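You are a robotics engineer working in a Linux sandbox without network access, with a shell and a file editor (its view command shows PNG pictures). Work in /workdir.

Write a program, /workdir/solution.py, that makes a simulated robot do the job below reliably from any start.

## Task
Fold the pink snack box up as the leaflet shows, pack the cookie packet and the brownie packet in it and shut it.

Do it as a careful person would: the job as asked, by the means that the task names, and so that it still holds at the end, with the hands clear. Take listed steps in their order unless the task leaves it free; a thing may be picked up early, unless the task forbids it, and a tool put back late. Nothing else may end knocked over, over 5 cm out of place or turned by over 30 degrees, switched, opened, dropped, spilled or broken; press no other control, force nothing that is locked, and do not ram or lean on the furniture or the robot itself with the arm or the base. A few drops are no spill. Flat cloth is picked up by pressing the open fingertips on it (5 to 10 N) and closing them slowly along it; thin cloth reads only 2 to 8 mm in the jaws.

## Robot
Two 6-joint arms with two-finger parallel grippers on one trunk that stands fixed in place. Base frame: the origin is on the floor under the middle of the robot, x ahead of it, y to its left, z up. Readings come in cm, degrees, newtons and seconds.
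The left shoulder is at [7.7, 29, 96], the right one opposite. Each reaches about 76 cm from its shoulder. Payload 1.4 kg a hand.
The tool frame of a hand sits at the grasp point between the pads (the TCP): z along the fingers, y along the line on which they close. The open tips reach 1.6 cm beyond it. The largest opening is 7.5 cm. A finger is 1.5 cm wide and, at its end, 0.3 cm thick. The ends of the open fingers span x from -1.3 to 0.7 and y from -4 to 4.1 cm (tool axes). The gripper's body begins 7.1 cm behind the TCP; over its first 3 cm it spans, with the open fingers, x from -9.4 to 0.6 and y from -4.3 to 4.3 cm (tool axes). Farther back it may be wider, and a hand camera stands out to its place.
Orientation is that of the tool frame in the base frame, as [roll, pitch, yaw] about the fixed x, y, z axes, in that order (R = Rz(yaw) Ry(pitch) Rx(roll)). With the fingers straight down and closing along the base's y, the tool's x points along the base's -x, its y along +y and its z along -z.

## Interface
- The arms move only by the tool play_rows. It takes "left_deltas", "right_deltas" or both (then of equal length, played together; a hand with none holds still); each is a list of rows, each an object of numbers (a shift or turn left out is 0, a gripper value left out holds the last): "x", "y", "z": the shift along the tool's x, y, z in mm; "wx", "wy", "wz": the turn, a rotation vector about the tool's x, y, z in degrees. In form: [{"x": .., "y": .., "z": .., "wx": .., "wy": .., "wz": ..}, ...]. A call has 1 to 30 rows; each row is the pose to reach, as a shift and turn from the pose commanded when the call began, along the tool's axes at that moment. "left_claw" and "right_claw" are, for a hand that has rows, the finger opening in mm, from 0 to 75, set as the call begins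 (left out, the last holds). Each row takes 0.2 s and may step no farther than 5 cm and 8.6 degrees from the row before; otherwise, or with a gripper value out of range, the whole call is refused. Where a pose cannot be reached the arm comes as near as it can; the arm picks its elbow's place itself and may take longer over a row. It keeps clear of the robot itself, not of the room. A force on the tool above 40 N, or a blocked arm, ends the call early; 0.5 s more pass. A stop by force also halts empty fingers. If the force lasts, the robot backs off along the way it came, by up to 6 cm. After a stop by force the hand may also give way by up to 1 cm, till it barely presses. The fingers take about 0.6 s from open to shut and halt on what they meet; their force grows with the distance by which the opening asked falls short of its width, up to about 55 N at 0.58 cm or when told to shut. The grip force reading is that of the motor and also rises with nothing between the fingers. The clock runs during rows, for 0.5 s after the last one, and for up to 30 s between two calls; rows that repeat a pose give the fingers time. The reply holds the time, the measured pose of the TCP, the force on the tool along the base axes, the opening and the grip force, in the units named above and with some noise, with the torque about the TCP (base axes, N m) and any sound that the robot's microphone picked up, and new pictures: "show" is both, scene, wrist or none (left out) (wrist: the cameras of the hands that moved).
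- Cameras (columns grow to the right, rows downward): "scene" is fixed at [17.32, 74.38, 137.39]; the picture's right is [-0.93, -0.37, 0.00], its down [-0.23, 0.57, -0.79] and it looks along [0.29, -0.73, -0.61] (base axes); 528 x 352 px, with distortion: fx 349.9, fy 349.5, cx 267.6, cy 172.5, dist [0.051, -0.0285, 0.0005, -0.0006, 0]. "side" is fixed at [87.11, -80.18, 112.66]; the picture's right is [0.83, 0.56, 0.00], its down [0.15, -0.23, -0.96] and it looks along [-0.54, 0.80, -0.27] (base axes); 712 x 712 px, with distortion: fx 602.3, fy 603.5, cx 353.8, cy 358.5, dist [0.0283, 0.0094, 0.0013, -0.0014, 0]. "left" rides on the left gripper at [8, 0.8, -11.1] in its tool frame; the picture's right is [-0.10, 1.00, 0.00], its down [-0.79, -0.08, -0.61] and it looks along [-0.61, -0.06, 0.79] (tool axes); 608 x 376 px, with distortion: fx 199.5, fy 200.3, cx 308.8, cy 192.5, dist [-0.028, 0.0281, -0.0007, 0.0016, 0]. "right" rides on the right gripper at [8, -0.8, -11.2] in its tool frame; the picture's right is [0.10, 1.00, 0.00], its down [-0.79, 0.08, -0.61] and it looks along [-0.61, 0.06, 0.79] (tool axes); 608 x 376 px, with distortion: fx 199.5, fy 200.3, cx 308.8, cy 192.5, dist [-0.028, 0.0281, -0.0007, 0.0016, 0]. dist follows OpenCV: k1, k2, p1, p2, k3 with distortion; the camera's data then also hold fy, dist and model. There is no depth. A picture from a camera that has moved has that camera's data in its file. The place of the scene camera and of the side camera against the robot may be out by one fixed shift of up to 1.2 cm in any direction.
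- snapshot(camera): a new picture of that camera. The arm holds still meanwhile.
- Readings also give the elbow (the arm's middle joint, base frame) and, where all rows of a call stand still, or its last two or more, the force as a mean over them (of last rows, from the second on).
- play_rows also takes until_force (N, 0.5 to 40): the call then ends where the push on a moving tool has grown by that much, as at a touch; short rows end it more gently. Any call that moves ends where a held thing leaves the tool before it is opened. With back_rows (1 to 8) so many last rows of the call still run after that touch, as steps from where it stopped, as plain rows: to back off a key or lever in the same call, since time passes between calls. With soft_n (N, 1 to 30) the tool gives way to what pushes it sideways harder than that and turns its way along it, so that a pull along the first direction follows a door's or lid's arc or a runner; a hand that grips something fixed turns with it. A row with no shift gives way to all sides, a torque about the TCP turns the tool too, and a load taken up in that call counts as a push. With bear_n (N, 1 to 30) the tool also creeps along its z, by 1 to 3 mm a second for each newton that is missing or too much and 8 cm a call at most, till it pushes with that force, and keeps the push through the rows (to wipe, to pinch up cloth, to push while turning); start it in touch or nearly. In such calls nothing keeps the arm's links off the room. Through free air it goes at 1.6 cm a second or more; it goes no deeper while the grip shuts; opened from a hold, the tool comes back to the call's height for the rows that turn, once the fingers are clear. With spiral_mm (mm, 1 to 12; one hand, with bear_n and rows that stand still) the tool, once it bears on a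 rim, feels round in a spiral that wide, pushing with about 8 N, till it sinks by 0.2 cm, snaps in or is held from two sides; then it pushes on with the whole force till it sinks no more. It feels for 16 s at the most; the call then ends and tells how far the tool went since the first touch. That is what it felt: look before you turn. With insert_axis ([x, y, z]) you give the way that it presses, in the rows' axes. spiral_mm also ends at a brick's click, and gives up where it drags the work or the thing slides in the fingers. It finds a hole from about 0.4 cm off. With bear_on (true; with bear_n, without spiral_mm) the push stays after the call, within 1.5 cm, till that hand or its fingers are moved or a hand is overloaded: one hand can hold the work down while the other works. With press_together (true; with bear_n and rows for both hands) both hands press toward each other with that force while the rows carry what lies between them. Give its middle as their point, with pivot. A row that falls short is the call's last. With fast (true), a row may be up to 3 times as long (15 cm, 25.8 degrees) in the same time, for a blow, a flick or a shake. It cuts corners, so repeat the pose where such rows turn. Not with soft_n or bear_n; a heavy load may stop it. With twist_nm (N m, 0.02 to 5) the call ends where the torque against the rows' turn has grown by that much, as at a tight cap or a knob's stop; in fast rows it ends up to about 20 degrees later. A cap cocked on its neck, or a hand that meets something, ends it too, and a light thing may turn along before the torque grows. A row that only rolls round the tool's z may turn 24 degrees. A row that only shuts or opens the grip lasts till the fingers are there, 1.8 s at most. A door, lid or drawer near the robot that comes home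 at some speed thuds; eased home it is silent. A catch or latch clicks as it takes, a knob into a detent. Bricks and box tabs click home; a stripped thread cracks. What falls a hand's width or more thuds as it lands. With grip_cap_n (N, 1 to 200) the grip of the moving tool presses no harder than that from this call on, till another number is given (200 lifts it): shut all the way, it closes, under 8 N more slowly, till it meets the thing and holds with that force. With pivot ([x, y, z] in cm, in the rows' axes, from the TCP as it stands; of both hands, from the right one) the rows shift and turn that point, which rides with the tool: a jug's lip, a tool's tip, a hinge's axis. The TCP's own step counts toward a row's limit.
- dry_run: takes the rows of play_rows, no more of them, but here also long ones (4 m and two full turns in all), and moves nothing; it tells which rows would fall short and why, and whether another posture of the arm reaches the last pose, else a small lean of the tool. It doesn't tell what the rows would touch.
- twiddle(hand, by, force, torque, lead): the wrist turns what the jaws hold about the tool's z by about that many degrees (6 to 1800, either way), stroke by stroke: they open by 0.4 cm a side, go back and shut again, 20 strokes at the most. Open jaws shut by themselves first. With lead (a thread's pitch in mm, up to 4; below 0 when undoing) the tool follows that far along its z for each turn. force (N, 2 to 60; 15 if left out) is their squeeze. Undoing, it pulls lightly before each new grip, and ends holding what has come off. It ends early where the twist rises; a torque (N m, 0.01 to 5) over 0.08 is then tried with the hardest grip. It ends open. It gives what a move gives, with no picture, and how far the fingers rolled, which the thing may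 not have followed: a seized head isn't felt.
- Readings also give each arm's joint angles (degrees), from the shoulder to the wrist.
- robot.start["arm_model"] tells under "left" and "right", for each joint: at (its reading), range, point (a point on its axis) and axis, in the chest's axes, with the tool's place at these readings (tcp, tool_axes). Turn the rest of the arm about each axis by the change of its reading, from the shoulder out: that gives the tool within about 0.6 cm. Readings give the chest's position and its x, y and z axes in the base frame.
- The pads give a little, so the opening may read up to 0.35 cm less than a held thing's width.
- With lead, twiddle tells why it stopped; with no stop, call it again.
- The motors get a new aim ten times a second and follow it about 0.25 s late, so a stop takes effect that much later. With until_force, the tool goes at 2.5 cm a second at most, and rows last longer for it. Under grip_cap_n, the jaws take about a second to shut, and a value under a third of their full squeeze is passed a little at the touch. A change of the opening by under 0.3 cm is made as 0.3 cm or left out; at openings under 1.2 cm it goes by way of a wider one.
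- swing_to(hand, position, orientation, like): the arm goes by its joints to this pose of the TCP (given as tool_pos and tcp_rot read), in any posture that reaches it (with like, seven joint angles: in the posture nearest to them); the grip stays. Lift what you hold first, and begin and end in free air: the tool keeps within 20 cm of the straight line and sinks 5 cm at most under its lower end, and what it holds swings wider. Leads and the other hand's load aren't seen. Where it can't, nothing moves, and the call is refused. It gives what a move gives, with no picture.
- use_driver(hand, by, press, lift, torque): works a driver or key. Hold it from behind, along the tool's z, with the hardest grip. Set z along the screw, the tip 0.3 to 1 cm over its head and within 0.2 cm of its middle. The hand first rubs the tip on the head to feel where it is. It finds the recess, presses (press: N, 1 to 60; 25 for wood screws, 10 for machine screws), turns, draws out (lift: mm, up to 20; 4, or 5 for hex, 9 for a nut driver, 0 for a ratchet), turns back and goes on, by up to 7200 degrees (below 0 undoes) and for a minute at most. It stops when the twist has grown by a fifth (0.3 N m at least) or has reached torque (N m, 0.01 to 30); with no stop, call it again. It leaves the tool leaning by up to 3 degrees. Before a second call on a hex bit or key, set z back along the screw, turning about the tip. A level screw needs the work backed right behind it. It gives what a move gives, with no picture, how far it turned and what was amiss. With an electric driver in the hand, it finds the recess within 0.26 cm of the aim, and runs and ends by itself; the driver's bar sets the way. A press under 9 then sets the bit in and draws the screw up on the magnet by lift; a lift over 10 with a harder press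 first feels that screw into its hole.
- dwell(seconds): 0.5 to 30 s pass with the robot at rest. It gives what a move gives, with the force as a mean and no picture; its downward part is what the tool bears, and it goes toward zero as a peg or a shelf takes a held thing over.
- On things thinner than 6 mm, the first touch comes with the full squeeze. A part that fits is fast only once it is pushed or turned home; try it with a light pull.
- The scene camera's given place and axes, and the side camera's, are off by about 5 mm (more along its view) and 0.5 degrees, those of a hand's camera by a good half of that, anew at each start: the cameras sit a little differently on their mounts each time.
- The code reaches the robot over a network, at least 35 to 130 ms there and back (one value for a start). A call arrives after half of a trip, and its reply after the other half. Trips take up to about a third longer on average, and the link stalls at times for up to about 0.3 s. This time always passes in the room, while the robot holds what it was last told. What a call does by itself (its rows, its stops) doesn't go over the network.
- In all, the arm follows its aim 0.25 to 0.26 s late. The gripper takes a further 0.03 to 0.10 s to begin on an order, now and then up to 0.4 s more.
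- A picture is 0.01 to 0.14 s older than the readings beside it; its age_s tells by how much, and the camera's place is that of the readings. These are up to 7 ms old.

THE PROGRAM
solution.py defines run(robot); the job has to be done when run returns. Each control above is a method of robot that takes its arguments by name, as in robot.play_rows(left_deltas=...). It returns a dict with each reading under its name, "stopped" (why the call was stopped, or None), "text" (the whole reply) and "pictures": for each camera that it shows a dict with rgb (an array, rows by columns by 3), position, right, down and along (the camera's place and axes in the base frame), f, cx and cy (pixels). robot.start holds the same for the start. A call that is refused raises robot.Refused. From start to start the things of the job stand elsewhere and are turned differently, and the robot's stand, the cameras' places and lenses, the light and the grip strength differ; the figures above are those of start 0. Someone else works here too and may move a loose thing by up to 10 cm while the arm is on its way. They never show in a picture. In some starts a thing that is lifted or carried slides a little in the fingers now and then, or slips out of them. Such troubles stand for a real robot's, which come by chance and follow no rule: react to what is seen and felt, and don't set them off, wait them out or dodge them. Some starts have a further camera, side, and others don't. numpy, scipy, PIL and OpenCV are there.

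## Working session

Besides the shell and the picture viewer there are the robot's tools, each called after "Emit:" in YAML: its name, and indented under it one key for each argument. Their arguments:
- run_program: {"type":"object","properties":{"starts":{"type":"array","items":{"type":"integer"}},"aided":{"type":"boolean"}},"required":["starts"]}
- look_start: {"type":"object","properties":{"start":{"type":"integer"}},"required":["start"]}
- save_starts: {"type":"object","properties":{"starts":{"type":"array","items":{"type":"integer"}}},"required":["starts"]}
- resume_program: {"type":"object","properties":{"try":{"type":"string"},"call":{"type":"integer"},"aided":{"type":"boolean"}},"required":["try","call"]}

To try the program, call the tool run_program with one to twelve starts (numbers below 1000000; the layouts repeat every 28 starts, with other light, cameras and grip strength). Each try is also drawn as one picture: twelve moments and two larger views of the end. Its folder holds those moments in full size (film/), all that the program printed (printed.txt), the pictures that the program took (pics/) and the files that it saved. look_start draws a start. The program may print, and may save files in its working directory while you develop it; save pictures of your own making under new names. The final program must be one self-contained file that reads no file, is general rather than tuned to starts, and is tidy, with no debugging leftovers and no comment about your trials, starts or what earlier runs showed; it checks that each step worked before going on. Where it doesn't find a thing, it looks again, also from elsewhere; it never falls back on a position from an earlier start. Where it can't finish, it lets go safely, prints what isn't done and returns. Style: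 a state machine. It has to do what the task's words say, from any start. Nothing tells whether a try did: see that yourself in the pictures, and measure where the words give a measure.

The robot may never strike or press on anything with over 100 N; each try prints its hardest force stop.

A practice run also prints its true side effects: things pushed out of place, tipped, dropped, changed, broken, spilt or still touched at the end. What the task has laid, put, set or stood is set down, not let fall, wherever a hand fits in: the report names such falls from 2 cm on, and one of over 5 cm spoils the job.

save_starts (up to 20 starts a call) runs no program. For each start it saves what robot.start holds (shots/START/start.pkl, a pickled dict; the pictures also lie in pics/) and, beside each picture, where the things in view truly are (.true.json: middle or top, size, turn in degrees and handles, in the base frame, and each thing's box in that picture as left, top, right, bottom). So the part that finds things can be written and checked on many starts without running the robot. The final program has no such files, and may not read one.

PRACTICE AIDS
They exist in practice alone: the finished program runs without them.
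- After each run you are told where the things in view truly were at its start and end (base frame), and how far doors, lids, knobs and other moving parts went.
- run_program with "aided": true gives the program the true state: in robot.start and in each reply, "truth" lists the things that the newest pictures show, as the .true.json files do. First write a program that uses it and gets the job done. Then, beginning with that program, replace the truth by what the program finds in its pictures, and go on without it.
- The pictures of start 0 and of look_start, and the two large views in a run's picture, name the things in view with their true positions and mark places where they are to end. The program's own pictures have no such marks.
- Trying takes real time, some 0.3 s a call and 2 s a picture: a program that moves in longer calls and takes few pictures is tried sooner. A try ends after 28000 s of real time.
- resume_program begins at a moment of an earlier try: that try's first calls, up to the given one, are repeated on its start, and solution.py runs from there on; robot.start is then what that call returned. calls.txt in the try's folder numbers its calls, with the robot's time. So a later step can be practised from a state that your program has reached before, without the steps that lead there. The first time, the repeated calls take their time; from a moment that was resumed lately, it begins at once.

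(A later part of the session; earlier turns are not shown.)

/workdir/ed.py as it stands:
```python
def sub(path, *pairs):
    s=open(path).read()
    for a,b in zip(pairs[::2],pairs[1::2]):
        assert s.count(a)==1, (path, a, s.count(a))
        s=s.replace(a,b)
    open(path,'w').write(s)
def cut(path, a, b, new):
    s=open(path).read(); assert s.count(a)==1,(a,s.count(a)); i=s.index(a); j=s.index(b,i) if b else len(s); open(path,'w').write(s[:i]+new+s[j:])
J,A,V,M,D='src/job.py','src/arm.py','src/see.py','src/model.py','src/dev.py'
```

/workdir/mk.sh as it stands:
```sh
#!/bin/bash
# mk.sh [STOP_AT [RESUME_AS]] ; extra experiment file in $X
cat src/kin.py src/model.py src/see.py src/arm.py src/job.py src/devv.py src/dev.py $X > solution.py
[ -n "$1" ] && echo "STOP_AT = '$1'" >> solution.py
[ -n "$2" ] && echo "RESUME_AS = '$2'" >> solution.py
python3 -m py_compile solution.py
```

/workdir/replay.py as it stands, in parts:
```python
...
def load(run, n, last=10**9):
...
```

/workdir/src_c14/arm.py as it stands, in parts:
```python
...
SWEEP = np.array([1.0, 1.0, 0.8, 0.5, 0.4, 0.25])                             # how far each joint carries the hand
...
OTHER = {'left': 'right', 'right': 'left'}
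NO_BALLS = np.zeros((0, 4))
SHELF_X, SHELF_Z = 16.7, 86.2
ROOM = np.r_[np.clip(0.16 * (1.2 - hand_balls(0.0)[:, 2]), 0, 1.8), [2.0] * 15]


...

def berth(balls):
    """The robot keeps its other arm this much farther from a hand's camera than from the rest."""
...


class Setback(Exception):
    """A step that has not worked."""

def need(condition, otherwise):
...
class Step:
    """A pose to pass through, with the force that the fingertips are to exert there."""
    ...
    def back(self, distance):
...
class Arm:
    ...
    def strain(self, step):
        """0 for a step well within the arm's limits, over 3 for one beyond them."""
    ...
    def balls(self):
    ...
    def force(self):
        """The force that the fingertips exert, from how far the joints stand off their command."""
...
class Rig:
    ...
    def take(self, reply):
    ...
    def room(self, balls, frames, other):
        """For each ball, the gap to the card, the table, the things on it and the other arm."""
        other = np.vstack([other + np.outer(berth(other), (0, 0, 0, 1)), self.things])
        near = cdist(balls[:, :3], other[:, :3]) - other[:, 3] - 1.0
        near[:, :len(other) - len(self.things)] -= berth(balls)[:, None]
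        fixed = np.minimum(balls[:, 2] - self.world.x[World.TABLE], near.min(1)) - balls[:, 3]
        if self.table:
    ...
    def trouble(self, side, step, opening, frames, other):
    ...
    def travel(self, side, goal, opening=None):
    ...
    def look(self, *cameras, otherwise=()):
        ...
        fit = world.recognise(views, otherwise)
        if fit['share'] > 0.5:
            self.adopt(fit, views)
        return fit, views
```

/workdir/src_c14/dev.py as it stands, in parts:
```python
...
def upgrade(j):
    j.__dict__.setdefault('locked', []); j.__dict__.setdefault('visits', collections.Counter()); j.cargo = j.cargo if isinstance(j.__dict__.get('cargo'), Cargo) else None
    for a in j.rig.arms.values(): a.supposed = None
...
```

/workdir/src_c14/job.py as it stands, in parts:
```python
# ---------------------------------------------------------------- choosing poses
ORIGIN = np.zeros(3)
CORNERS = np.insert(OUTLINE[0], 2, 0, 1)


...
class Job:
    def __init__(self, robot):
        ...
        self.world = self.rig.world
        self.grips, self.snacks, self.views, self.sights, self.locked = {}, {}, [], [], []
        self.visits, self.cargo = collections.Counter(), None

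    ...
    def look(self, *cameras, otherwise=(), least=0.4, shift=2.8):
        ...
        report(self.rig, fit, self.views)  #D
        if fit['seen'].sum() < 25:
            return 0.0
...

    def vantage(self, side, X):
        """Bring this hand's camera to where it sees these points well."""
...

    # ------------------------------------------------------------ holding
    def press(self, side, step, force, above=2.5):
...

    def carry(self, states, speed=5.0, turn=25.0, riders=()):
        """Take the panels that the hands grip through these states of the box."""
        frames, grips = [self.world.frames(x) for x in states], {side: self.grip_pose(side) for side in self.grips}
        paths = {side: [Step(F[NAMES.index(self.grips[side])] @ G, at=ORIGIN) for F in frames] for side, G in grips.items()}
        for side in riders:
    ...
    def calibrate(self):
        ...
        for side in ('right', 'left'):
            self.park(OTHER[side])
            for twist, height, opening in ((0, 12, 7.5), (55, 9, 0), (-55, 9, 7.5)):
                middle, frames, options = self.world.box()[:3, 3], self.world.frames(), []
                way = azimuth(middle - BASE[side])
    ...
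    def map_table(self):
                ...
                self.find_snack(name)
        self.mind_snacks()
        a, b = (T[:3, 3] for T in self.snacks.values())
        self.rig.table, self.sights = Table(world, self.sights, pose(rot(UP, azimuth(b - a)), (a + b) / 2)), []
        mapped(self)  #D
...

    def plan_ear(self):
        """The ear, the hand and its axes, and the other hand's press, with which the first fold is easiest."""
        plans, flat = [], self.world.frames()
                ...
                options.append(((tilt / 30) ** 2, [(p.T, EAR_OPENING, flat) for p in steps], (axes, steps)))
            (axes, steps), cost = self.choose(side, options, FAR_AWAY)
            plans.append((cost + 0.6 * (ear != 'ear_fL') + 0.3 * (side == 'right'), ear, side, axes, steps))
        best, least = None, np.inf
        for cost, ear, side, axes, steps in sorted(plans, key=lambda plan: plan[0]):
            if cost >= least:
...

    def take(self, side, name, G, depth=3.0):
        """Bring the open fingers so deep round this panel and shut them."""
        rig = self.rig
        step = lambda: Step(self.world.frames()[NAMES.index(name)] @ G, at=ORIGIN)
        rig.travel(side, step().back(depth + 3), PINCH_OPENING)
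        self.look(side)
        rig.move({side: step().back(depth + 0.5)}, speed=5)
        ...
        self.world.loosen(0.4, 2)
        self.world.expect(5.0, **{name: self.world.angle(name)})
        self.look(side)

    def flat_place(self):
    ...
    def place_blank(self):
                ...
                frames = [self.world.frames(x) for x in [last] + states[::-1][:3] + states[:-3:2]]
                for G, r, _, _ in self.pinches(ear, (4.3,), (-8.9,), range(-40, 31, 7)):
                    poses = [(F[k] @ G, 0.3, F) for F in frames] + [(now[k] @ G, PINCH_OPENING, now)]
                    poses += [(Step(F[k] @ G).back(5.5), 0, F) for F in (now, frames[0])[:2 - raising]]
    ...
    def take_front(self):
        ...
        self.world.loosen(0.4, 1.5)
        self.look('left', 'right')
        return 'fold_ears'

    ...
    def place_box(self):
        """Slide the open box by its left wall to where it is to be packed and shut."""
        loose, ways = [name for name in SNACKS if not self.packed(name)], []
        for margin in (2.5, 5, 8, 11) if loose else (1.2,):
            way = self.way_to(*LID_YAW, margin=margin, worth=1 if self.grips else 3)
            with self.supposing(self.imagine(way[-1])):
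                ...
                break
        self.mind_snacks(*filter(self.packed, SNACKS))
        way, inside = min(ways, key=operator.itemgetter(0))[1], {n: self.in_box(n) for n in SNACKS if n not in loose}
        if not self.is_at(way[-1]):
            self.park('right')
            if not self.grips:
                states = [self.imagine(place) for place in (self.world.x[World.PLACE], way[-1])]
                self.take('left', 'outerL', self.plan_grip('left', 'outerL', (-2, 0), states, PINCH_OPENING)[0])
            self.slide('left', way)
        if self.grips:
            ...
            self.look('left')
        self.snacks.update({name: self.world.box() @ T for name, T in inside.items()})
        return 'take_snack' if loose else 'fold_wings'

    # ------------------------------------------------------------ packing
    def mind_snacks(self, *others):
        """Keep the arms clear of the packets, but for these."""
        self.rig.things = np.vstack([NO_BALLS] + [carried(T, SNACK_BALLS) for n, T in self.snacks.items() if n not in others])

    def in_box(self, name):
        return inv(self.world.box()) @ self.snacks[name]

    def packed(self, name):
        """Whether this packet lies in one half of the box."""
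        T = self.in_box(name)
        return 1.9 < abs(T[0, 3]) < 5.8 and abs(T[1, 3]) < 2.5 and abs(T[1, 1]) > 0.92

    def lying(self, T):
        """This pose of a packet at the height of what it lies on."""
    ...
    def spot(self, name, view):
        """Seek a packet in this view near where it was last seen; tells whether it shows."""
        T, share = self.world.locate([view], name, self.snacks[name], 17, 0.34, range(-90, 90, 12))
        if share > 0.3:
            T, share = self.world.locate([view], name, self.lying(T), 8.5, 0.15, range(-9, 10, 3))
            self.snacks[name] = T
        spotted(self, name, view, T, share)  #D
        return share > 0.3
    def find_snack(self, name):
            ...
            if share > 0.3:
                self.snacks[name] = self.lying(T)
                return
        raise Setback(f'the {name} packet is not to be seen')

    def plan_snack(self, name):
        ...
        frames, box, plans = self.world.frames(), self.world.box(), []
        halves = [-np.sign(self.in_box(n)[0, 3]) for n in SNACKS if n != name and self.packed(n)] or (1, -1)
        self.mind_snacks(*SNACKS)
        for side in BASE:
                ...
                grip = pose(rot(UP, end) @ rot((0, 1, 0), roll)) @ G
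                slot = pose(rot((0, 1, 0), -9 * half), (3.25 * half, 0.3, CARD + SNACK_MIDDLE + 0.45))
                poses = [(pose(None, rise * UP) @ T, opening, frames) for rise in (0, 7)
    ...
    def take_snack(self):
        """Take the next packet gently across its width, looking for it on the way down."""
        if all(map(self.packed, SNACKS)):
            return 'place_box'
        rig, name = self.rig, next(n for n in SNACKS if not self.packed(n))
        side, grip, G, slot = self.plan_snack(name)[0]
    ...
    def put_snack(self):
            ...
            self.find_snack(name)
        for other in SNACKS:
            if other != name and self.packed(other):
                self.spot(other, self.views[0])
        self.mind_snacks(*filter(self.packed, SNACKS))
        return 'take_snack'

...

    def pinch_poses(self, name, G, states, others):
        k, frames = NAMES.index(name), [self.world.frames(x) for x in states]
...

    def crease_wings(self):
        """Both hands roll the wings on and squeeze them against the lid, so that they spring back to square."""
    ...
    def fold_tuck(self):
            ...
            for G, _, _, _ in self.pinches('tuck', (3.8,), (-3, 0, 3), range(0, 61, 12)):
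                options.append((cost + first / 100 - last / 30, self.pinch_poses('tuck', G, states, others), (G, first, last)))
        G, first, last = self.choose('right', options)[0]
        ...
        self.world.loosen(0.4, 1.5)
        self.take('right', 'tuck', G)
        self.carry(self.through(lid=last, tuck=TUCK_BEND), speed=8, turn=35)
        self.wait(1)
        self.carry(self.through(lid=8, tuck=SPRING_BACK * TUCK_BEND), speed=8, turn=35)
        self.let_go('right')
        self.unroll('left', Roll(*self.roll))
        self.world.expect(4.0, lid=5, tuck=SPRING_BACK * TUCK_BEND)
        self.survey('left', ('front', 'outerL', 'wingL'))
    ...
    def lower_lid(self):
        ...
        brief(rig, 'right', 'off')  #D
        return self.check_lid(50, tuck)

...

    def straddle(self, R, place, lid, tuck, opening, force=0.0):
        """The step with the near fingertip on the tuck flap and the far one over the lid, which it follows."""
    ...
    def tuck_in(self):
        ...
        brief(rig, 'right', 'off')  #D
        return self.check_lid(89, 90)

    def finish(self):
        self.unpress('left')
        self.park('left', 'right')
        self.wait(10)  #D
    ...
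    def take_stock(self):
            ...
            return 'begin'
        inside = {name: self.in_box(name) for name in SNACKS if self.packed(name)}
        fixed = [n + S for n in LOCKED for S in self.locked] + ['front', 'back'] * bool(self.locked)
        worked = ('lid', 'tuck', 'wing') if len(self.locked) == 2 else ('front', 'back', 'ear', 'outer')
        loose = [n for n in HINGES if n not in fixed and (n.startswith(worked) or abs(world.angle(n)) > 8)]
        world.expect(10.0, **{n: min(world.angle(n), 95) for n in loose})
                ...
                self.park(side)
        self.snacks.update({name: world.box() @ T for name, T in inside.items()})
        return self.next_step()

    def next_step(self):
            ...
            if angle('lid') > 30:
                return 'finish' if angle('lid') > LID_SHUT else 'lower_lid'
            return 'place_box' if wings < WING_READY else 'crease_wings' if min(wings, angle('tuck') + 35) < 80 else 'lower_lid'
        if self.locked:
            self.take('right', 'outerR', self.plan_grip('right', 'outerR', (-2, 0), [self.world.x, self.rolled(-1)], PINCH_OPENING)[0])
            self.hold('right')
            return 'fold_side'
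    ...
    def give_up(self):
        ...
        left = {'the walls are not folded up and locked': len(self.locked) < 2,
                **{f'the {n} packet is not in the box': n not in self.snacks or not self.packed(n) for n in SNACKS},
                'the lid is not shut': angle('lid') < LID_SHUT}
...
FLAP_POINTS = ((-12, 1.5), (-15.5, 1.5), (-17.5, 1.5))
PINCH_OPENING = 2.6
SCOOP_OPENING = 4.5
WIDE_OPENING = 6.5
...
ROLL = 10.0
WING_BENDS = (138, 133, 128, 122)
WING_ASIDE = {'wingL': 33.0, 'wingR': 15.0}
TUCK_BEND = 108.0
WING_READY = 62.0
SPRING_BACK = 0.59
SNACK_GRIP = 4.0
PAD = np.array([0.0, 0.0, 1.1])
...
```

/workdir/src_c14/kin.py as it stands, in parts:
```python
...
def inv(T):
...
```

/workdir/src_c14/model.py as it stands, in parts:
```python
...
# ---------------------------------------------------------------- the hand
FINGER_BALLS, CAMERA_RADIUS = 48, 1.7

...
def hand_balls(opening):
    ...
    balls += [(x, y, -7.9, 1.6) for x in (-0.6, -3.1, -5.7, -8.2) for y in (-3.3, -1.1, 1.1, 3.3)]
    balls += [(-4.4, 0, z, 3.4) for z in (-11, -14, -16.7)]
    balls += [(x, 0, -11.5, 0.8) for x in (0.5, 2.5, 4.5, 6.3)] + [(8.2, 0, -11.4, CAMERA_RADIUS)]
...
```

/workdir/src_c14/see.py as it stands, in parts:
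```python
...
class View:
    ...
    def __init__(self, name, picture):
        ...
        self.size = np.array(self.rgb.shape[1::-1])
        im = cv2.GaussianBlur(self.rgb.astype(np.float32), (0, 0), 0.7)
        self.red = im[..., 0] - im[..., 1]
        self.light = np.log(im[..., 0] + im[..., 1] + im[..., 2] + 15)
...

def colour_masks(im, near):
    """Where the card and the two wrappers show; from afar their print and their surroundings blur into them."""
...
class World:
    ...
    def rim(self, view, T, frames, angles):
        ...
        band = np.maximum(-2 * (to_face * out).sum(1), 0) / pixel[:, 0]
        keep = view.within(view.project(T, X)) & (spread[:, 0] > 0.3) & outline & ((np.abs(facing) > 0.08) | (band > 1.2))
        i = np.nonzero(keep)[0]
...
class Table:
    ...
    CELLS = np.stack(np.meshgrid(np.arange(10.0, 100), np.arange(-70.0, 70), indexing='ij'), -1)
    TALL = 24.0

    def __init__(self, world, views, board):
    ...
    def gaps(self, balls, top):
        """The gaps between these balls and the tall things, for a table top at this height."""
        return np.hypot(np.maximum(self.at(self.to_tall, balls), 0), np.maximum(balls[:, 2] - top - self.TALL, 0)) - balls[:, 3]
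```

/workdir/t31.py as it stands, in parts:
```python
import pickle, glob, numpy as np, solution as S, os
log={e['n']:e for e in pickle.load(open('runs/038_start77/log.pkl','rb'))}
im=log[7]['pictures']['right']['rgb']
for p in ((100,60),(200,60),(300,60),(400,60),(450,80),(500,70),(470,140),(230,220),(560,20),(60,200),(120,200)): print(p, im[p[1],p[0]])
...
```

View /workdir/v/a.png

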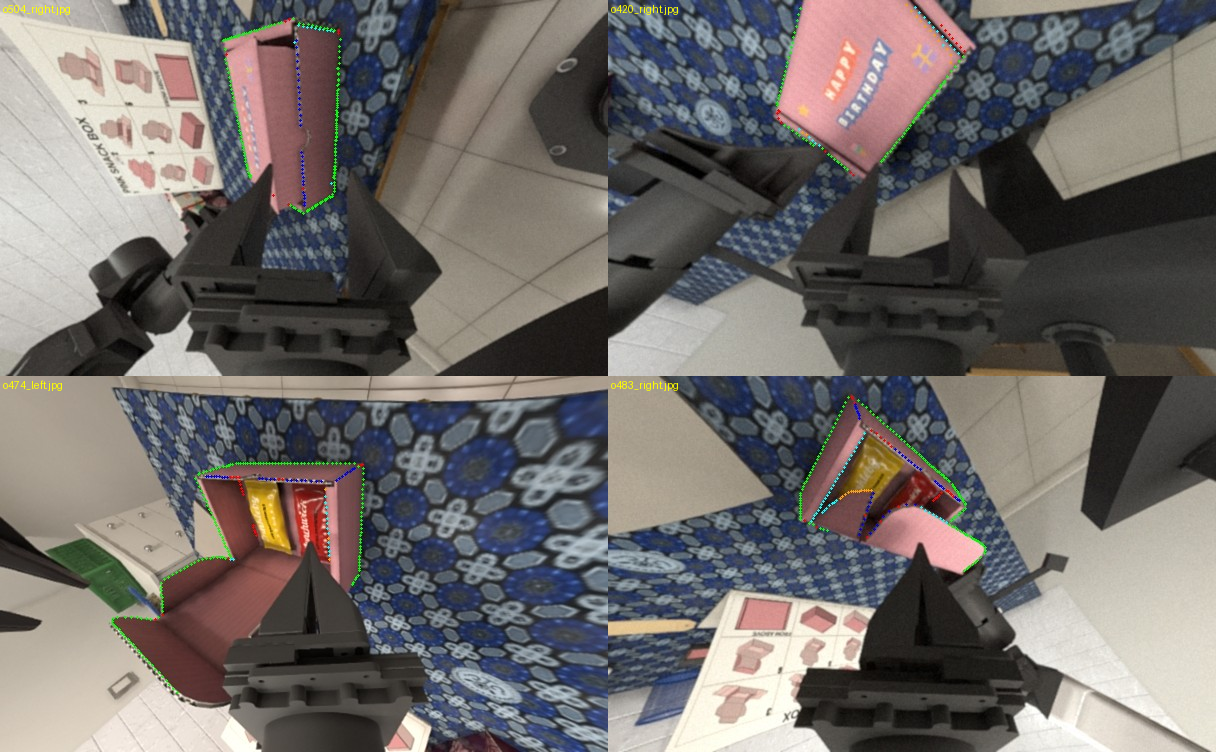

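```bash
cd /workdir; cat > e1.py <<'E'
from ed import *
# ---- glare
sub(V, "        im = cv2.GaussianBlur(self.rgb.astype(np.float32), (0, 0), 0.7)\n", "        im = cv2.GaussianBlur(without_glare(self.rgb.astype(np.float32)), (0, 0), 0.7)\n",
"def colour_masks(im, near):", '''def without_glare(im):
    """The picture with the card's red restored where its pink fades smoothly into white."""
    r, g, b = cv2.GaussianBlur(im, (0, 0), 0.8).transpose(2, 0, 1)
    bright, pale = (r > 246) & (np.abs(b / (g + 1) - 0.96) < 0.08), g > 0.85 * r
    count, labels = cv2.connectedComponents((bright & (np.hypot(*np.gradient(g)) < 6)).astype(np.uint8))
    pink, size = np.bincount(labels[~pale], minlength=count), np.bincount(labels.ravel())
    card = ((pink > 200) & (pink > 0.08 * size))[labels] & (labels > 0)
    glare = (cv2.dilate((card & pale).astype(np.uint8), np.ones((5, 5))) > 0) & (im[..., 0] > 235)
    im[glare, 0] = np.maximum(im[glare, 0], im[glare, 1] / 0.8)
    return im


def colour_masks(im, near):''',
"((np.abs(facing) > 0.08) | (band > 1.2))", "((np.abs(facing) > 0.08) | (band > 1.2))",
'''        """The gaps between these balls and the tall things, for a table top at this height."""
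        return np.hypot(np.maximum(self.at(self.to_tall, balls), 0), np.maximum(balls[:, 2] - top - self.TALL, 0)) - balls[:, 3]''',
'''        """The gaps between these balls and the tall things, which may overhang, for a table top at this height."""
        height = balls[:, 2] - top
        beside = self.at(self.to_tall, balls) - np.clip(height + balls[:, 3] - 4, 0, self.OVERHANG)
        return np.hypot(np.maximum(beside, 0), np.maximum(height - self.TALL, 0)) - balls[:, 3]''',
"    TALL = 24.0\n", "    TALL, OVERHANG = 24.0, 3.5\n")
# ---- berth
sub(M, "    balls += [(-4.4, 0, z, 3.4) for z in (-11, -14, -16.7)]", "    balls += [(-4.4, 0, -11, 3.3), (-4.4, 0, -14, WRIST_RADIUS), (-4.4, 0, -16.7, WRIST_RADIUS)]",
"FINGER_BALLS, CAMERA_RADIUS = 48, 1.7", "FINGER_BALLS, CAMERA_RADIUS, WRIST_RADIUS = 48, 1.7, 3.4")
cut(A, "def berth(balls):", "class Setback", '''def berths(a, b):
    """The robot keeps its other arm this much farther from a hand's camera, and from a wrist or link, than from the rest."""
    camera, link = (a[:, 3:] == CAMERA_RADIUS) * 1.3 + (b[:, 3] == CAMERA_RADIUS) * 1.3, (a[:, 3:] >= WRIST_RADIUS) | (b[:, 3] >= WRIST_RADIUS)
    return np.maximum(camera, 2.7 * link)


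''')
sub(A, '''        other = np.vstack([other + np.outer(berth(other), (0, 0, 0, 1)), self.things])
        near = cdist(balls[:, :3], other[:, :3]) - other[:, 3] - 1.0
        near[:, :len(other) - len(self.things)] -= berth(balls)[:, None]
''', '''        others = np.vstack([other, self.things])
        near = cdist(balls[:, :3], others[:, :3]) - others[:, 3] - 1.0
        near[:, :len(other)] -= berths(balls, other)
''',
"        if fit['share'] > 0.5:\n            self.adopt", "        if fit['share'] > 0.5 and fit['seen'].sum() >= ENOUGH_SEEN:\n            self.adopt",
"SHELF_X, SHELF_Z = 16.7, 86.2\n", "SHELF_X, SHELF_Z = 16.7, 86.2\nENOUGH_SEEN = 25\n")
# ---- job
sub(J, "if fit['seen'].sum() < 25:", "if fit['seen'].sum() < ENOUGH_SEEN:",
"        self.grips, self.snacks, self.views, self.sights, self.locked = {}, {}, [], [], []\n", "        self.grips, self.snacks, self.packed, self.views, self.sights, self.locked = {}, {}, {}, [], [], []\n")
cut(J, "    def vantage(self, side, X):", "    # ------------------------------------------------------------ holding", '''    def vantage(self, side, X, shows=None):
        """Bring this hand's camera to where it sees these points; shows(eye) tells which of them it would see well."""
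        rig, frames = self.rig, self.world.frames()
        arm, other = rig.arms[side], rig.arms[OTHER[side]].balls()
        middle, lens, options = X.mean(0), self.world.lens[side][:3, 3], []
        now = solve_arm(side, arm.goal.T)[0]
        for R in hands(range(0, 360, 45), (80, 62, 45), 45):
            eye = middle - R @ (-0.25, 0, 0.97) * 23
            T = pose(R, eye - R @ lens)
            if arm.strain(T) < 0.5:
                seen = (first_hit(frames, eye, X)[1] > 0.96) * ~hidden(other, eye, X) * (shows(eye) if shows else 1)
                turn = np.linalg.norm((solve_arm(side, T)[0] - now) * SWEEP)
                options.append((3 * (1 - seen.mean()) + (turn / 60) ** 2 + R[2, 2] + 1, [(T, arm.opening, frames)], T))
        if options:
            rig.travel(side, self.choose(side, options)[0])

    def survey(self, side, names, otherwise=(), least=0.4):
        """Look at these panels from where they show well."""
        mine = np.nonzero(np.isin(RIM_PANEL, [NAMES.index(n) for n in names]))[0][::3]
        F = self.world.frames()[RIM_PANEL[mine]]
        X = np.einsum('nij,nj->ni', F[:, :3, :3], RIM_POINT[mine]) + F[:, :3, 3]
        self.vantage(side, X, lambda eye: np.minimum(np.abs(((X - eye) * F[:, :3, 2]).sum(1)) / 7, 1))
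        held = self.grips or any(arm.goal.force.any() for arm in self.rig.arms.values())
        share = self.look(side, otherwise=otherwise, least=least, shift=2.8 if held else np.inf)
        need(share > 0, 'too little of the box shows')

''')
sub(J, '''    def carry(self, states, speed=5.0, turn=25.0, riders=()):
        """Take the panels that the hands grip through these states of the box."""
        frames, grips = [self.world.frames(x) for x in states], {side: self.grip_pose(side) for side in self.grips}
''', '''    def carry(self, states, speed=5.0, turn=25.0, riders=(), grips=None):
        """Take the panels that the hands grip through these states of the box."""
        frames, grips = [self.world.frames(x) for x in states], grips or {side: self.grip_pose(side) for side in self.grips}
''',
# ears
'''            (axes, steps), cost = self.choose(side, options, FAR_AWAY)
            plans.append((cost + 0.6 * (ear != 'ear_fL') + 0.3 * (side == 'right'), ear, side, axes, steps))
''', '''            (axes, steps), cost = self.choose(side, options, FAR_AWAY)
            cost += self.handle_cost(ear) + 50 * (self.world.angle(ear) > 35)
            plans.append((cost + 0.6 * (ear != 'ear_fL') + 0.3 * (side == 'right'), ear, side, axes, steps))
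''',
'''    def plan_ear(self):
''', '''    def ear_pinches(self, ear):
        return [G for G, *_ in self.pinches(ear, (4.3,), (-8.9,), range(-40, 31, 7))]

    def handle_cost(self, ear):
        """How hard it will be for either hand to take this ear once it is bent up."""
        frames = self.frames(**{ear: 55})
        steps = [Step(frames[NAMES.index(ear)] @ G) for G in self.ear_pinches(ear)]
        return min(max(self.rig.trouble(side, step.back(d), PINCH_OPENING, frames, FAR_AWAY) for d in (0, 5.5))
                   for side in BASE for step in steps)

    def plan_ear(self):
''',
"                for G, r, _, _ in self.pinches(ear, (4.3,), (-8.9,), range(-40, 31, 7)):\n", "                for G in self.ear_pinches(ear):\n",
'''        self.park(OTHER[side])
        self.take(side, ear, G)
''', '''        if cost > 20 and len(plans) == len(BASE):
            return 'lift_ear'
        self.park(OTHER[side])
        self.take(side, ear, G)
''',
# take
'''    def take(self, side, name, G, depth=3.0):
''', '''    def take(self, side, name, G, opening=PINCH_OPENING, depth=3.0):
''',
"        rig.travel(side, step().back(depth + 3), PINCH_OPENING)\n", "        rig.travel(side, step().back(depth + 3), opening)\n",
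'''        self.world.expect(5.0, **{name: self.world.angle(name)})
        self.look(side)
''', '''        if name not in self.fixed():
            self.world.expect(5.0, **{name: self.world.angle(name)})
        self.look(side)

    def fixed(self):
        """The folds that the locked side walls hold."""
        return [n + S for n in LOCKED for S in self.locked] + ['front', 'back'] * bool(self.locked)

    def take_side(self, side, states):
        """Take hold of the locked double wall on this hand's side."""
        name = 'outer' + side[0].upper()
        G = self.plan_grip(side, name, (-2, 0), [self.world.x, *states], WALL_OPENING)[0]
        self.take(side, name, pose(None, 0.35 * UP) @ G, WALL_OPENING)
''',
'''                states = [self.imagine(place) for place in (self.world.x[World.PLACE], way[-1])]
                self.take('left', 'outerL', self.plan_grip('left', 'outerL', (-2, 0), states, PINCH_OPENING)[0])
''', '''                self.take_side('left', [self.imagine(way[-1])])
''',
'''            self.take('right', 'outerR', self.plan_grip('right', 'outerR', (-2, 0), [self.world.x, self.rolled(-1)], PINCH_OPENING)[0])
''', '''            self.take_side('right', [self.rolled(-1)])
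''',
'''        inside = {name: self.in_box(name) for name in SNACKS if self.packed(name)}
        fixed = [n + S for n in LOCKED for S in self.locked] + ['front', 'back'] * bool(self.locked)
''', '',
"if n not in fixed and (n.startswith", "if n not in self.fixed() and (n.startswith",
'''        self.snacks.update({name: world.box() @ T for name, T in inside.items()})
        return self.next_step()''', "        return self.next_step()",
# packets
"[name for name in SNACKS if not self.packed(name)], []", "[name for name in SNACKS if name not in self.packed], []",
"worth=1 if self.grips else 3)", "worth=1 if self.grips else 4)",
'''        self.mind_snacks(*filter(self.packed, SNACKS))
        way, inside = min(ways, key=operator.itemgetter(0))[1], {n: self.in_box(n) for n in SNACKS if n not in loose}
''', '''        self.mind_snacks()
        way = min(ways, key=operator.itemgetter(0))[1]
''',
"        self.snacks.update({name: self.world.box() @ T for name, T in inside.items()})\n", "")
cut(J, "    def mind_snacks(self, *others):", "    def lying(self, T):", '''    def mind_snacks(self, *others):
        """Keep the arms clear of the loose packets, but for these."""
        loose = [T for name, T in self.snacks.items() if name not in (*others, *self.packed)]
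        self.rig.things = np.vstack([NO_BALLS] + [carried(T, SNACK_BALLS) for T in loose])

    def note(self, name, T):
        """A packet lies at this pose. One that lies in a half of the box counts as packed and goes with the box."""
        self.snacks[name], within = T, inv(self.world.box()) @ T
        self.packed.pop(name, None)
        if 1.9 < abs(within[0, 3]) < 5.8 and abs(within[1, 3]) < 2.5 and abs(within[1, 1]) > 0.92:
            self.packed[name] = within

''')
sub(J, '''        T, share = self.world.locate([view], name, self.snacks[name], 17, 0.34, range(-90, 90, 12))
''', '''        last = self.world.box() @ self.packed[name] if name in self.packed else self.snacks[name]
        T, share = self.world.locate([view], name, last, 17, 0.34, range(-90, 90, 12))
''', "            self.snacks[name] = T\n", "            self.note(name, T)\n",
"                self.snacks[name] = self.lying(T)\n                return\n", "                return self.note(name, self.lying(T))\n",
"        halves = [-np.sign(self.in_box(n)[0, 3]) for n in SNACKS if n != name and self.packed(n)] or (1, -1)\n", "        halves = [-np.sign(T[0, 3]) for T in self.packed.values()] or (1, -1)\n",
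"(3.25 * half, 0.3, CARD", "(0.2 + 2.95 * half, 0.3, CARD",
"        if all(map(self.packed, SNACKS)):\n", "        if len(self.packed) == len(SNACKS):\n",
"next(n for n in SNACKS if not self.packed(n))", "next(n for n in SNACKS if n not in self.packed)",
'''        for other in SNACKS:
            if other != name and self.packed(other):
                self.spot(other, self.views[0])
        self.mind_snacks(*filter(self.packed, SNACKS))
''', '''        for other in set(self.packed) - {name}:
            self.spot(other, self.views[0])
        self.mind_snacks()
''',
"n not in self.snacks or not self.packed(n) for", "n not in self.packed for")
# wings and tuck
cut(J, "    def pinch_poses(self, name, G, states, others):", "    def crease_wings(self):", '''    def pinch_poses(self, name, G, states, others, opening):
        k, frames = NAMES.index(name), [self.world.frames(x) for x in states]
        poses = [(F[k] @ G, 0.3, F, other) for F, other in zip(frames, others)]
        return poses[::-1] + [(frames[0][k] @ G @ pose(None, (0, 0, -d)), opening, frames[0], others[0]) for d in (0, 4)]

    def turn_flaps(self, *legs):
        """Turn the gripped flaps to each set of angles, and hold them there for so many seconds."""
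        grips = {side: self.grip_pose(side) for side in self.grips}
        for angles, seconds in legs:
            self.carry(self.through(**angles), speed=8, turn=35, grips=grips)
            if seconds:
                self.wait(seconds)

    def fold_wings(self):
        """Both hands take the lid's wings by their faces and turn them far beyond square, one after the other."""
        self.world.expect(2.5, **{n: self.world.angle(n) for n in ('lid', 'tuck', 'wingL', 'wingR')})
        self.park('right')
        for side in BASE:
            name, options = 'wing' + side[0].upper(), []
            for tops in itertools.product(WING_BENDS, WING_BENDS if self.grips else WING_BENDS[:1]):
                bends = [{**WING_ASIDE, n: top} for n, top in zip(WING_ASIDE, tops)]
                states = [self.world.x] + [self.imagine(**angles) for angles in (*bends, {**WING_ASIDE, name: 90}, WING_RESTS)]
                others = [self.hand_at(OTHER[side], x) + (0, 0, 0, 1.6) if self.grips else FAR_AWAY for x in states]
                for G, _, v, lean in self.pinches(name, (3.7,), (19.0, 20.2), range(30, 67, 6)):
                    cost = lean / 200 + v / 20 + sum(((WING_BENDS[0] - top) / 14) ** 2 for top in tops)
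                    options.append((cost, self.pinch_poses(name, G, states, others, PINCH_OPENING), (G, bends)))
            G, bends = self.choose(side, options)[0]
            self.take(side, name, G)
        print(bends)  #D
        self.turn_flaps(*((angles, 18) for angles in bends), (WING_RESTS, 0))
        self.let_go('left', 'right')
        self.world.expect(4.0, **WING_RESTS)
        self.world.loosen(0.5, 2)
        return 'crease_wings'

''')
sub(J, "        self.look('left', 'right')\n        if min(map", "        self.look('left', 'right', shift=5)\n        if min(map",
"self.pinch_poses('tuck', G, states, others), (G, first, last)))", "self.pinch_poses('tuck', G, states, others, TUCK_OPENING), (G, first, last)))",
'''        self.take('right', 'tuck', G)
        self.carry(self.through(lid=last, tuck=TUCK_BEND), speed=8, turn=35)
        self.wait(1)
        self.carry(self.through(lid=8, tuck=SPRING_BACK * TUCK_BEND), speed=8, turn=35)
''', '''        self.survey('right', ('tuck', 'lid', 'front'))
        self.take('right', 'tuck', G, TUCK_OPENING)
        self.turn_flaps(({'lid': last, 'tuck': TUCK_BEND}, 1), ({'lid': 8, 'tuck': TUCK_REST}, 0))
''', "lid=5, tuck=SPRING_BACK * TUCK_BEND)", "lid=5, tuck=TUCK_REST)",
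'''WING_BENDS = (138, 133, 128, 122)
WING_ASIDE = {'wingL': 33.0, 'wingR': 15.0}
''', '''WING_BENDS = (134, 128, 122, 116)
WING_ASIDE = {'wingL': 43.0, 'wingR': 15.0}
WING_RESTS = {'wingL': 72.0, 'wingR': 72.0}
''', "SPRING_BACK = 0.59\n", "TUCK_REST = 62.0\n",
"PINCH_OPENING = 2.6\n", "WALL_OPENING = 3.6\nTUCK_OPENING = 4.6\n",
"ORIGIN = np.zeros(3)\n", "ORIGIN = np.zeros(3)\nPINCH_OPENING = 2.6\n")
# closing
cut(J, "        return self.check_lid(50, tuck)", "    def straddle(", '''        self.survey('right', ('tuck', 'wingR', 'front'), self.expect_lid(50, tuck), 0.55)
        print('lid seen', round(self.world.angle('lid')), round(self.world.angle('tuck')))  #D
        return 'check_lid' if self.world.angle('lid') > LID_SHUT else 'tuck_in'

    def expect_lid(self, lid, tuck):
        """Expect the lid and its tuck flap at these angles; gives the other ways that they may have come to rest."""
        rest = max(tuck if lid < 80 else 0, 65)
        self.world.expect(5.0, lid=lid, tuck=tuck)
        self.world.expect(3.0, wingL=self.world.angle('wingL'), wingR=self.world.angle('wingR'))
        self.world.loosen(0.3, 1.5)
        return [self.closing(a, b) for a, b in ((91, 89), (76, 97), (72, rest), (50, rest), (25, rest), (5, rest))]

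''')
sub(J, "        return self.check_lid(89, 90)\n", '''        self.world.suppose(self.closing(91, 89))
        return 'check_lid'

    def check_lid(self):
        """Take the hands off and look across the box from both sides, where a lid ajar would show against the table."""
        if self.rig.arms['left'].goal.force.any():
            self.unpress('left')
        others, shut = self.expect_lid(91, 89), self.frames(lid=91, tuck=89)
        ajar = apply(self.frames(lid=80)[NAMES.index('lid')], [(u, 23.45, 0) for u in np.linspace(-7.5, 7.5, 7)])
        with self.supposing(self.closing(78, 90)):
            for side in BASE:
                self.vantage(side, ajar + 0.5 * UP, lambda eye: first_hit(shut, eye, ajar)[0] < 0)
        need(self.look('left', 'right', otherwise=others, least=0.55) > 0, 'too little of the box shows')
        print('lid seen', round(self.world.angle('lid')), round(self.world.angle('tuck')))  #D
        return 'finish' if self.world.angle('lid') > LID_SHUT else 'lower_lid'
''',
"    def finish(self):\n        self.unpress('left')\n", "    def finish(self):\n",
"return 'finish' if angle('lid') > LID_SHUT else 'lower_lid'", "return 'check_lid' if angle('lid') > LID_SHUT else 'lower_lid'")
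sub(D, "j.__dict__.setdefault('locked', []);", "j.__dict__.setdefault('locked', []); j.__dict__.setdefault('packed', {});")
E
python3 e1.py && ./mk.sh && cat > t35.py <<'E'
import pickle, numpy as np, solution as S
from PIL import Image
from replay import *
j,st,r=load('038_start77',0); log=pickle.load(open('runs/038_start77/log.pkl','rb')); ims=[]
import glob
j=thaw(pickle.load(open('runs/038_start77/ck_000_calibrate.pkl','rb'))[2]); upgrade(j)
for n in (5,7):
    e=log[n]; v=S.View('right',e['pictures']['right']); W=j.world; v.joints=S.solve_arm('right',v.given@S.inv(W.lens['right']))[0]; v.mind(W.camera(v),e['balls'])
    f=W.recognise([v],[]); W.accept(f,[v]); print(n,f['share'],f['seen'].sum(),W.x[W.PLACE])
    ims.append(np.vstack([S.overlay(W,v,1),np.repeat((v.pink*255).astype('u1')[...,None],3,2)]))
Image.fromarray(np.hstack(ims)).save('v/a.png')
E
python3 t35.py
```

```text
5 0.9818744943451837 131.73370568815224 [ 36.87   7.86 -96.94]
7 0.9832854887021508 179.48475707968217 [ 37.11   8.19 -96.88]
```

View /workdir/v/a.png

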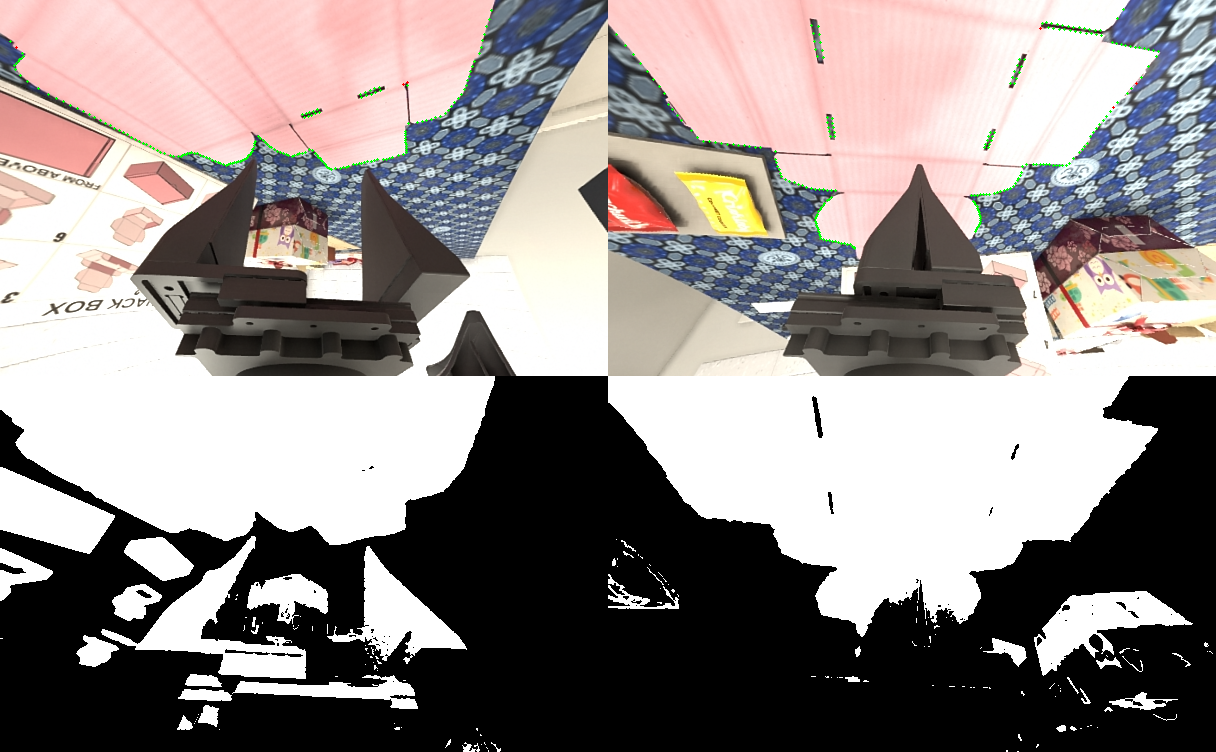

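```bash
cd /workdir; ./mk.sh prop_lid; time (for l in 9 5 1 10 27 16 20 26 6 8 13 18 22 19; do echo $l; done | xargs -P2 -I{} sh -c 'OMP_NUM_THREADS=1 timeout 200 python3 fake.py {} > fk/e{}.txt 2>&1'); for l in 9 5 1 10 27 16 20 26 6 8 13 18 22 19; do echo "--- $l"; grep -vE "^==|^edge|^time" fk/e$l.txt | cut -c1-130 | head -14; done
```

```text
--- 9
 plan plan_ear l cost 2.6 worst 0/3 1.6 strain 0.0 ball 63 gap 0.2 other [-9 61 60 36 70 24]
plan_ear ('ear_fL', 'right') 1.63 [ 0.11 -0.34 -0.93] holder [ 5.56 -4.51  0.52] [ 0.2  -0.32 -0.93]
way [46. 14. 51.] -> [  39.   14. -108.] 705.9 4.3
place ear_fL left [ 0.87 -0.5   0.  ] 85 False 20 40 4.78
way [ 42.  17. -28.] -> [  39.   14. -108.] 178.6 2.9
place ear_fL left [ 1.   -0.03  0.  ] 85 True 20 20 0.23
--- 5
 plan calibrate r cost 20.4 worst 0/1 17.6 strain 17.6 ball 0 gap 10.2 back [51 76 14 45 90  0]
call 4 right slack -3.0 [51. 76. 14. 44. 90.  0.]
call 6 right slack -3.0 [51. 76. 14. 43. 91.  6.]
plan_ear ('ear_fR', 'left') 209.22 [-0.12  0.   -0.99] holder [-2.52 -0.74  0.78] [ 0.43  0.51 -0.74]
call 20 right slack -3.0 [  51.   89.   14.   36.   88. -118.]
call 21 right slack -3.0 [  52.   90.   14.   35.   88. -118.]
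call 22 right slack -3.0 [  52.   90.   14.   35.   88. -118.]
call 23 right slack -3.0 [  52.   90.   14.   35.   88. -118.]
call 24 right slack -3.0 [  52.   90.   14.   33.   88. -118.]
call 35 right slack -3.0 [  52.   90.   14.   35.   88. -118.]
way [ 54.  30. 158.] -> [ 43.  19. 252.] 281.3 8.2
place ear_fR left [-1.   -0.03  0.  ] 85 False 12 24 4.69
call 38 right slack -3.0 [  51.   89.   14.   36.   88. -118.]
way [ 49.  29. 205.] -> [ 43.  19. 252.] 84.6 7.2
--- 1
plan_ear ('ear_fL', 'right') 1.92 [ 0.11  0.5  -0.86] holder [ 2.57 -0.73  0.52] [ 0.22 -0.3  -0.93]
way [52. 18.  7.] -> [  41.   22. -108.] 383.5 9.7
 plan place_blank l cost 1.4 worst 18/20 1.4 strain 1.4 ball 0 gap 1.2 ear_fL [ -21   31  141  -36   78 -113]
place ear_fL left [ 0.87 -0.5   0.  ] 85 True 29 29 1.39
--- 10
 plan plan_ear l cost 2.9 worst 0/3 2.8 strain 2.5 ball 73 gap 1.5 other [-15  75  33  79  80 -92]
plan_ear ('ear_fL', 'left') 1.13 [ 0.12  0.   -0.99] holder [ 5.7  -7.74  0.73] [ 0.05  0.67 -0.74]
way [ 43.  21. -13.] -> [  36.   23. -108.] 258.9 10.5
place ear_fL left [ 0.87 -0.5   0.  ] 85 True 24 24 0.31
--- 27
plan_ear ('ear_fL', 'right') 0.85 [ 0.12  0.   -0.99] holder [ 6.1  -0.68  0.52] [ 0.33 -0.17 -0.93]
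way [52.  2. 29.] -> [  42.    6. -108.] 526.2 2.8
place ear_fL right [0.98 0.21 0.  ] 85 False 18 35 4.65
way [ 47.   7. -41.] -> [  42.    6. -108.] 124.3 1.4
place ear_fL left [1.   0.09 0.  ] 85 True 17 17 0.22
--- 16
plan_ear ('ear_fL', 'left') 0.37 [ 0.12  0.   -0.99] holder [ 5.26 -8.39  0.42] [ 0.21  0.49 -0.85]
way [  41.   30. -121.] -> [  37.   24. -104.] 20.3 9.2
place ear_fL left [0.84 0.54 0.  ] 85 False 3 5 4.07
way [  39.   26. -111.] -> [  37.   24. -104.] 9.8 8.8
place ear_fL left [ 1.   -0.03  0.  ] 65 True 2 2 0.79
--- 20
plan_ear ('ear_fL', 'left') 0.12 [ 0.12  0.   -0.99] holder [ 4.8  -8.73  0.42] [-0.03  0.2  -0.98]
way [ 42.  24. -87.] -> [  38.   21. -108.] 20.6 5.8
place ear_fL left [ 1.   -0.03  0.  ] 85 True 6 6 0.23
--- 26
plan_ear ('ear_fL', 'left') 0.37 [ 0.12  0.   -0.99] holder [ 5.24 -8.28  0.42] [ 0.26  0.46 -0.85]
way [  46.   28. -104.] -> [  43.   20. -112.] 21.2 7.7
place ear_fL left [0.77 0.64 0.  ] 85 True 5 5 0.16
--- 6
plan_ear ('ear_fL', 'left') 0.17 [ 0.12  0.   -0.99] holder [ 5.27 -8.14  0.37] [ 0.16  0.34 -0.93]
way [ 40.  29. -90.] -> [  39.   20. -108.] 23.1 5.4
place ear_fL left [1.   0.09 0.  ] 85 True 5 5 0.22
--- 8
plan_ear ('ear_fL', 'left') 0.12 [ 0.12  0.   -0.99] holder [ 5.68 -7.59  0.4 ] [ 0.2   0.04 -0.98]
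way [ 48.  16. -88.] -> [  47.   17. -108.] 20.4 8.4
place ear_fL left [0.77 0.64 0.  ] 85 True 5 5 0.16
--- 13
plan_ear ('ear_fL', 'left') 0.17 [ 0.12  0.   -0.99] holder [ 5.24 -8.18  0.37] [ 0.22  0.3  -0.93]
way [ 49.  23. -91.] -> [  47.   16. -112.] 23.4 8.4
place ear_fL left [0.77 0.64 0.  ] 85 True 6 6 0.16
--- 18
plan_ear ('ear_fL', 'left') 0.17 [ 0.12  0.   -0.99] holder [ 5.27 -8.14  0.37] [ 0.18  0.33 -0.93]
way [ 41.  30. -74.] -> [  38.   19. -112.] 47.1 5.3
place ear_fL left [ 0.99 -0.16  0.  ] 85 True 10 10 0.27
--- 22
plan_ear ('ear_fL', 'left') 2.31 [ 0.11 -0.5  -0.86] holder [ 4.87 -4.3   0.55] [-0.1   0.36 -0.93]
way [ 33.  29. -86.] -> [  36.   18. -108.] 41.3 5.8
place ear_fL left [ 0.92 -0.39  0.  ] 85 True 6 6 0.96
--- 19
plan_ear ('ear_fL', 'left') 0.12 [ 0.12  0.   -0.99] holder [ 5.46 -7.57  0.4 ] [ 0.13  0.16 -0.98]
way [ 45.  19. -65.] -> [  38.   19. -104.] 64.3 5.2
place ear_fL left [ 0.99 -0.16  0.  ] 85 True 10 10 0.27
real	1m57.353s
user	3m7.003s
sys	0m11.556s
```

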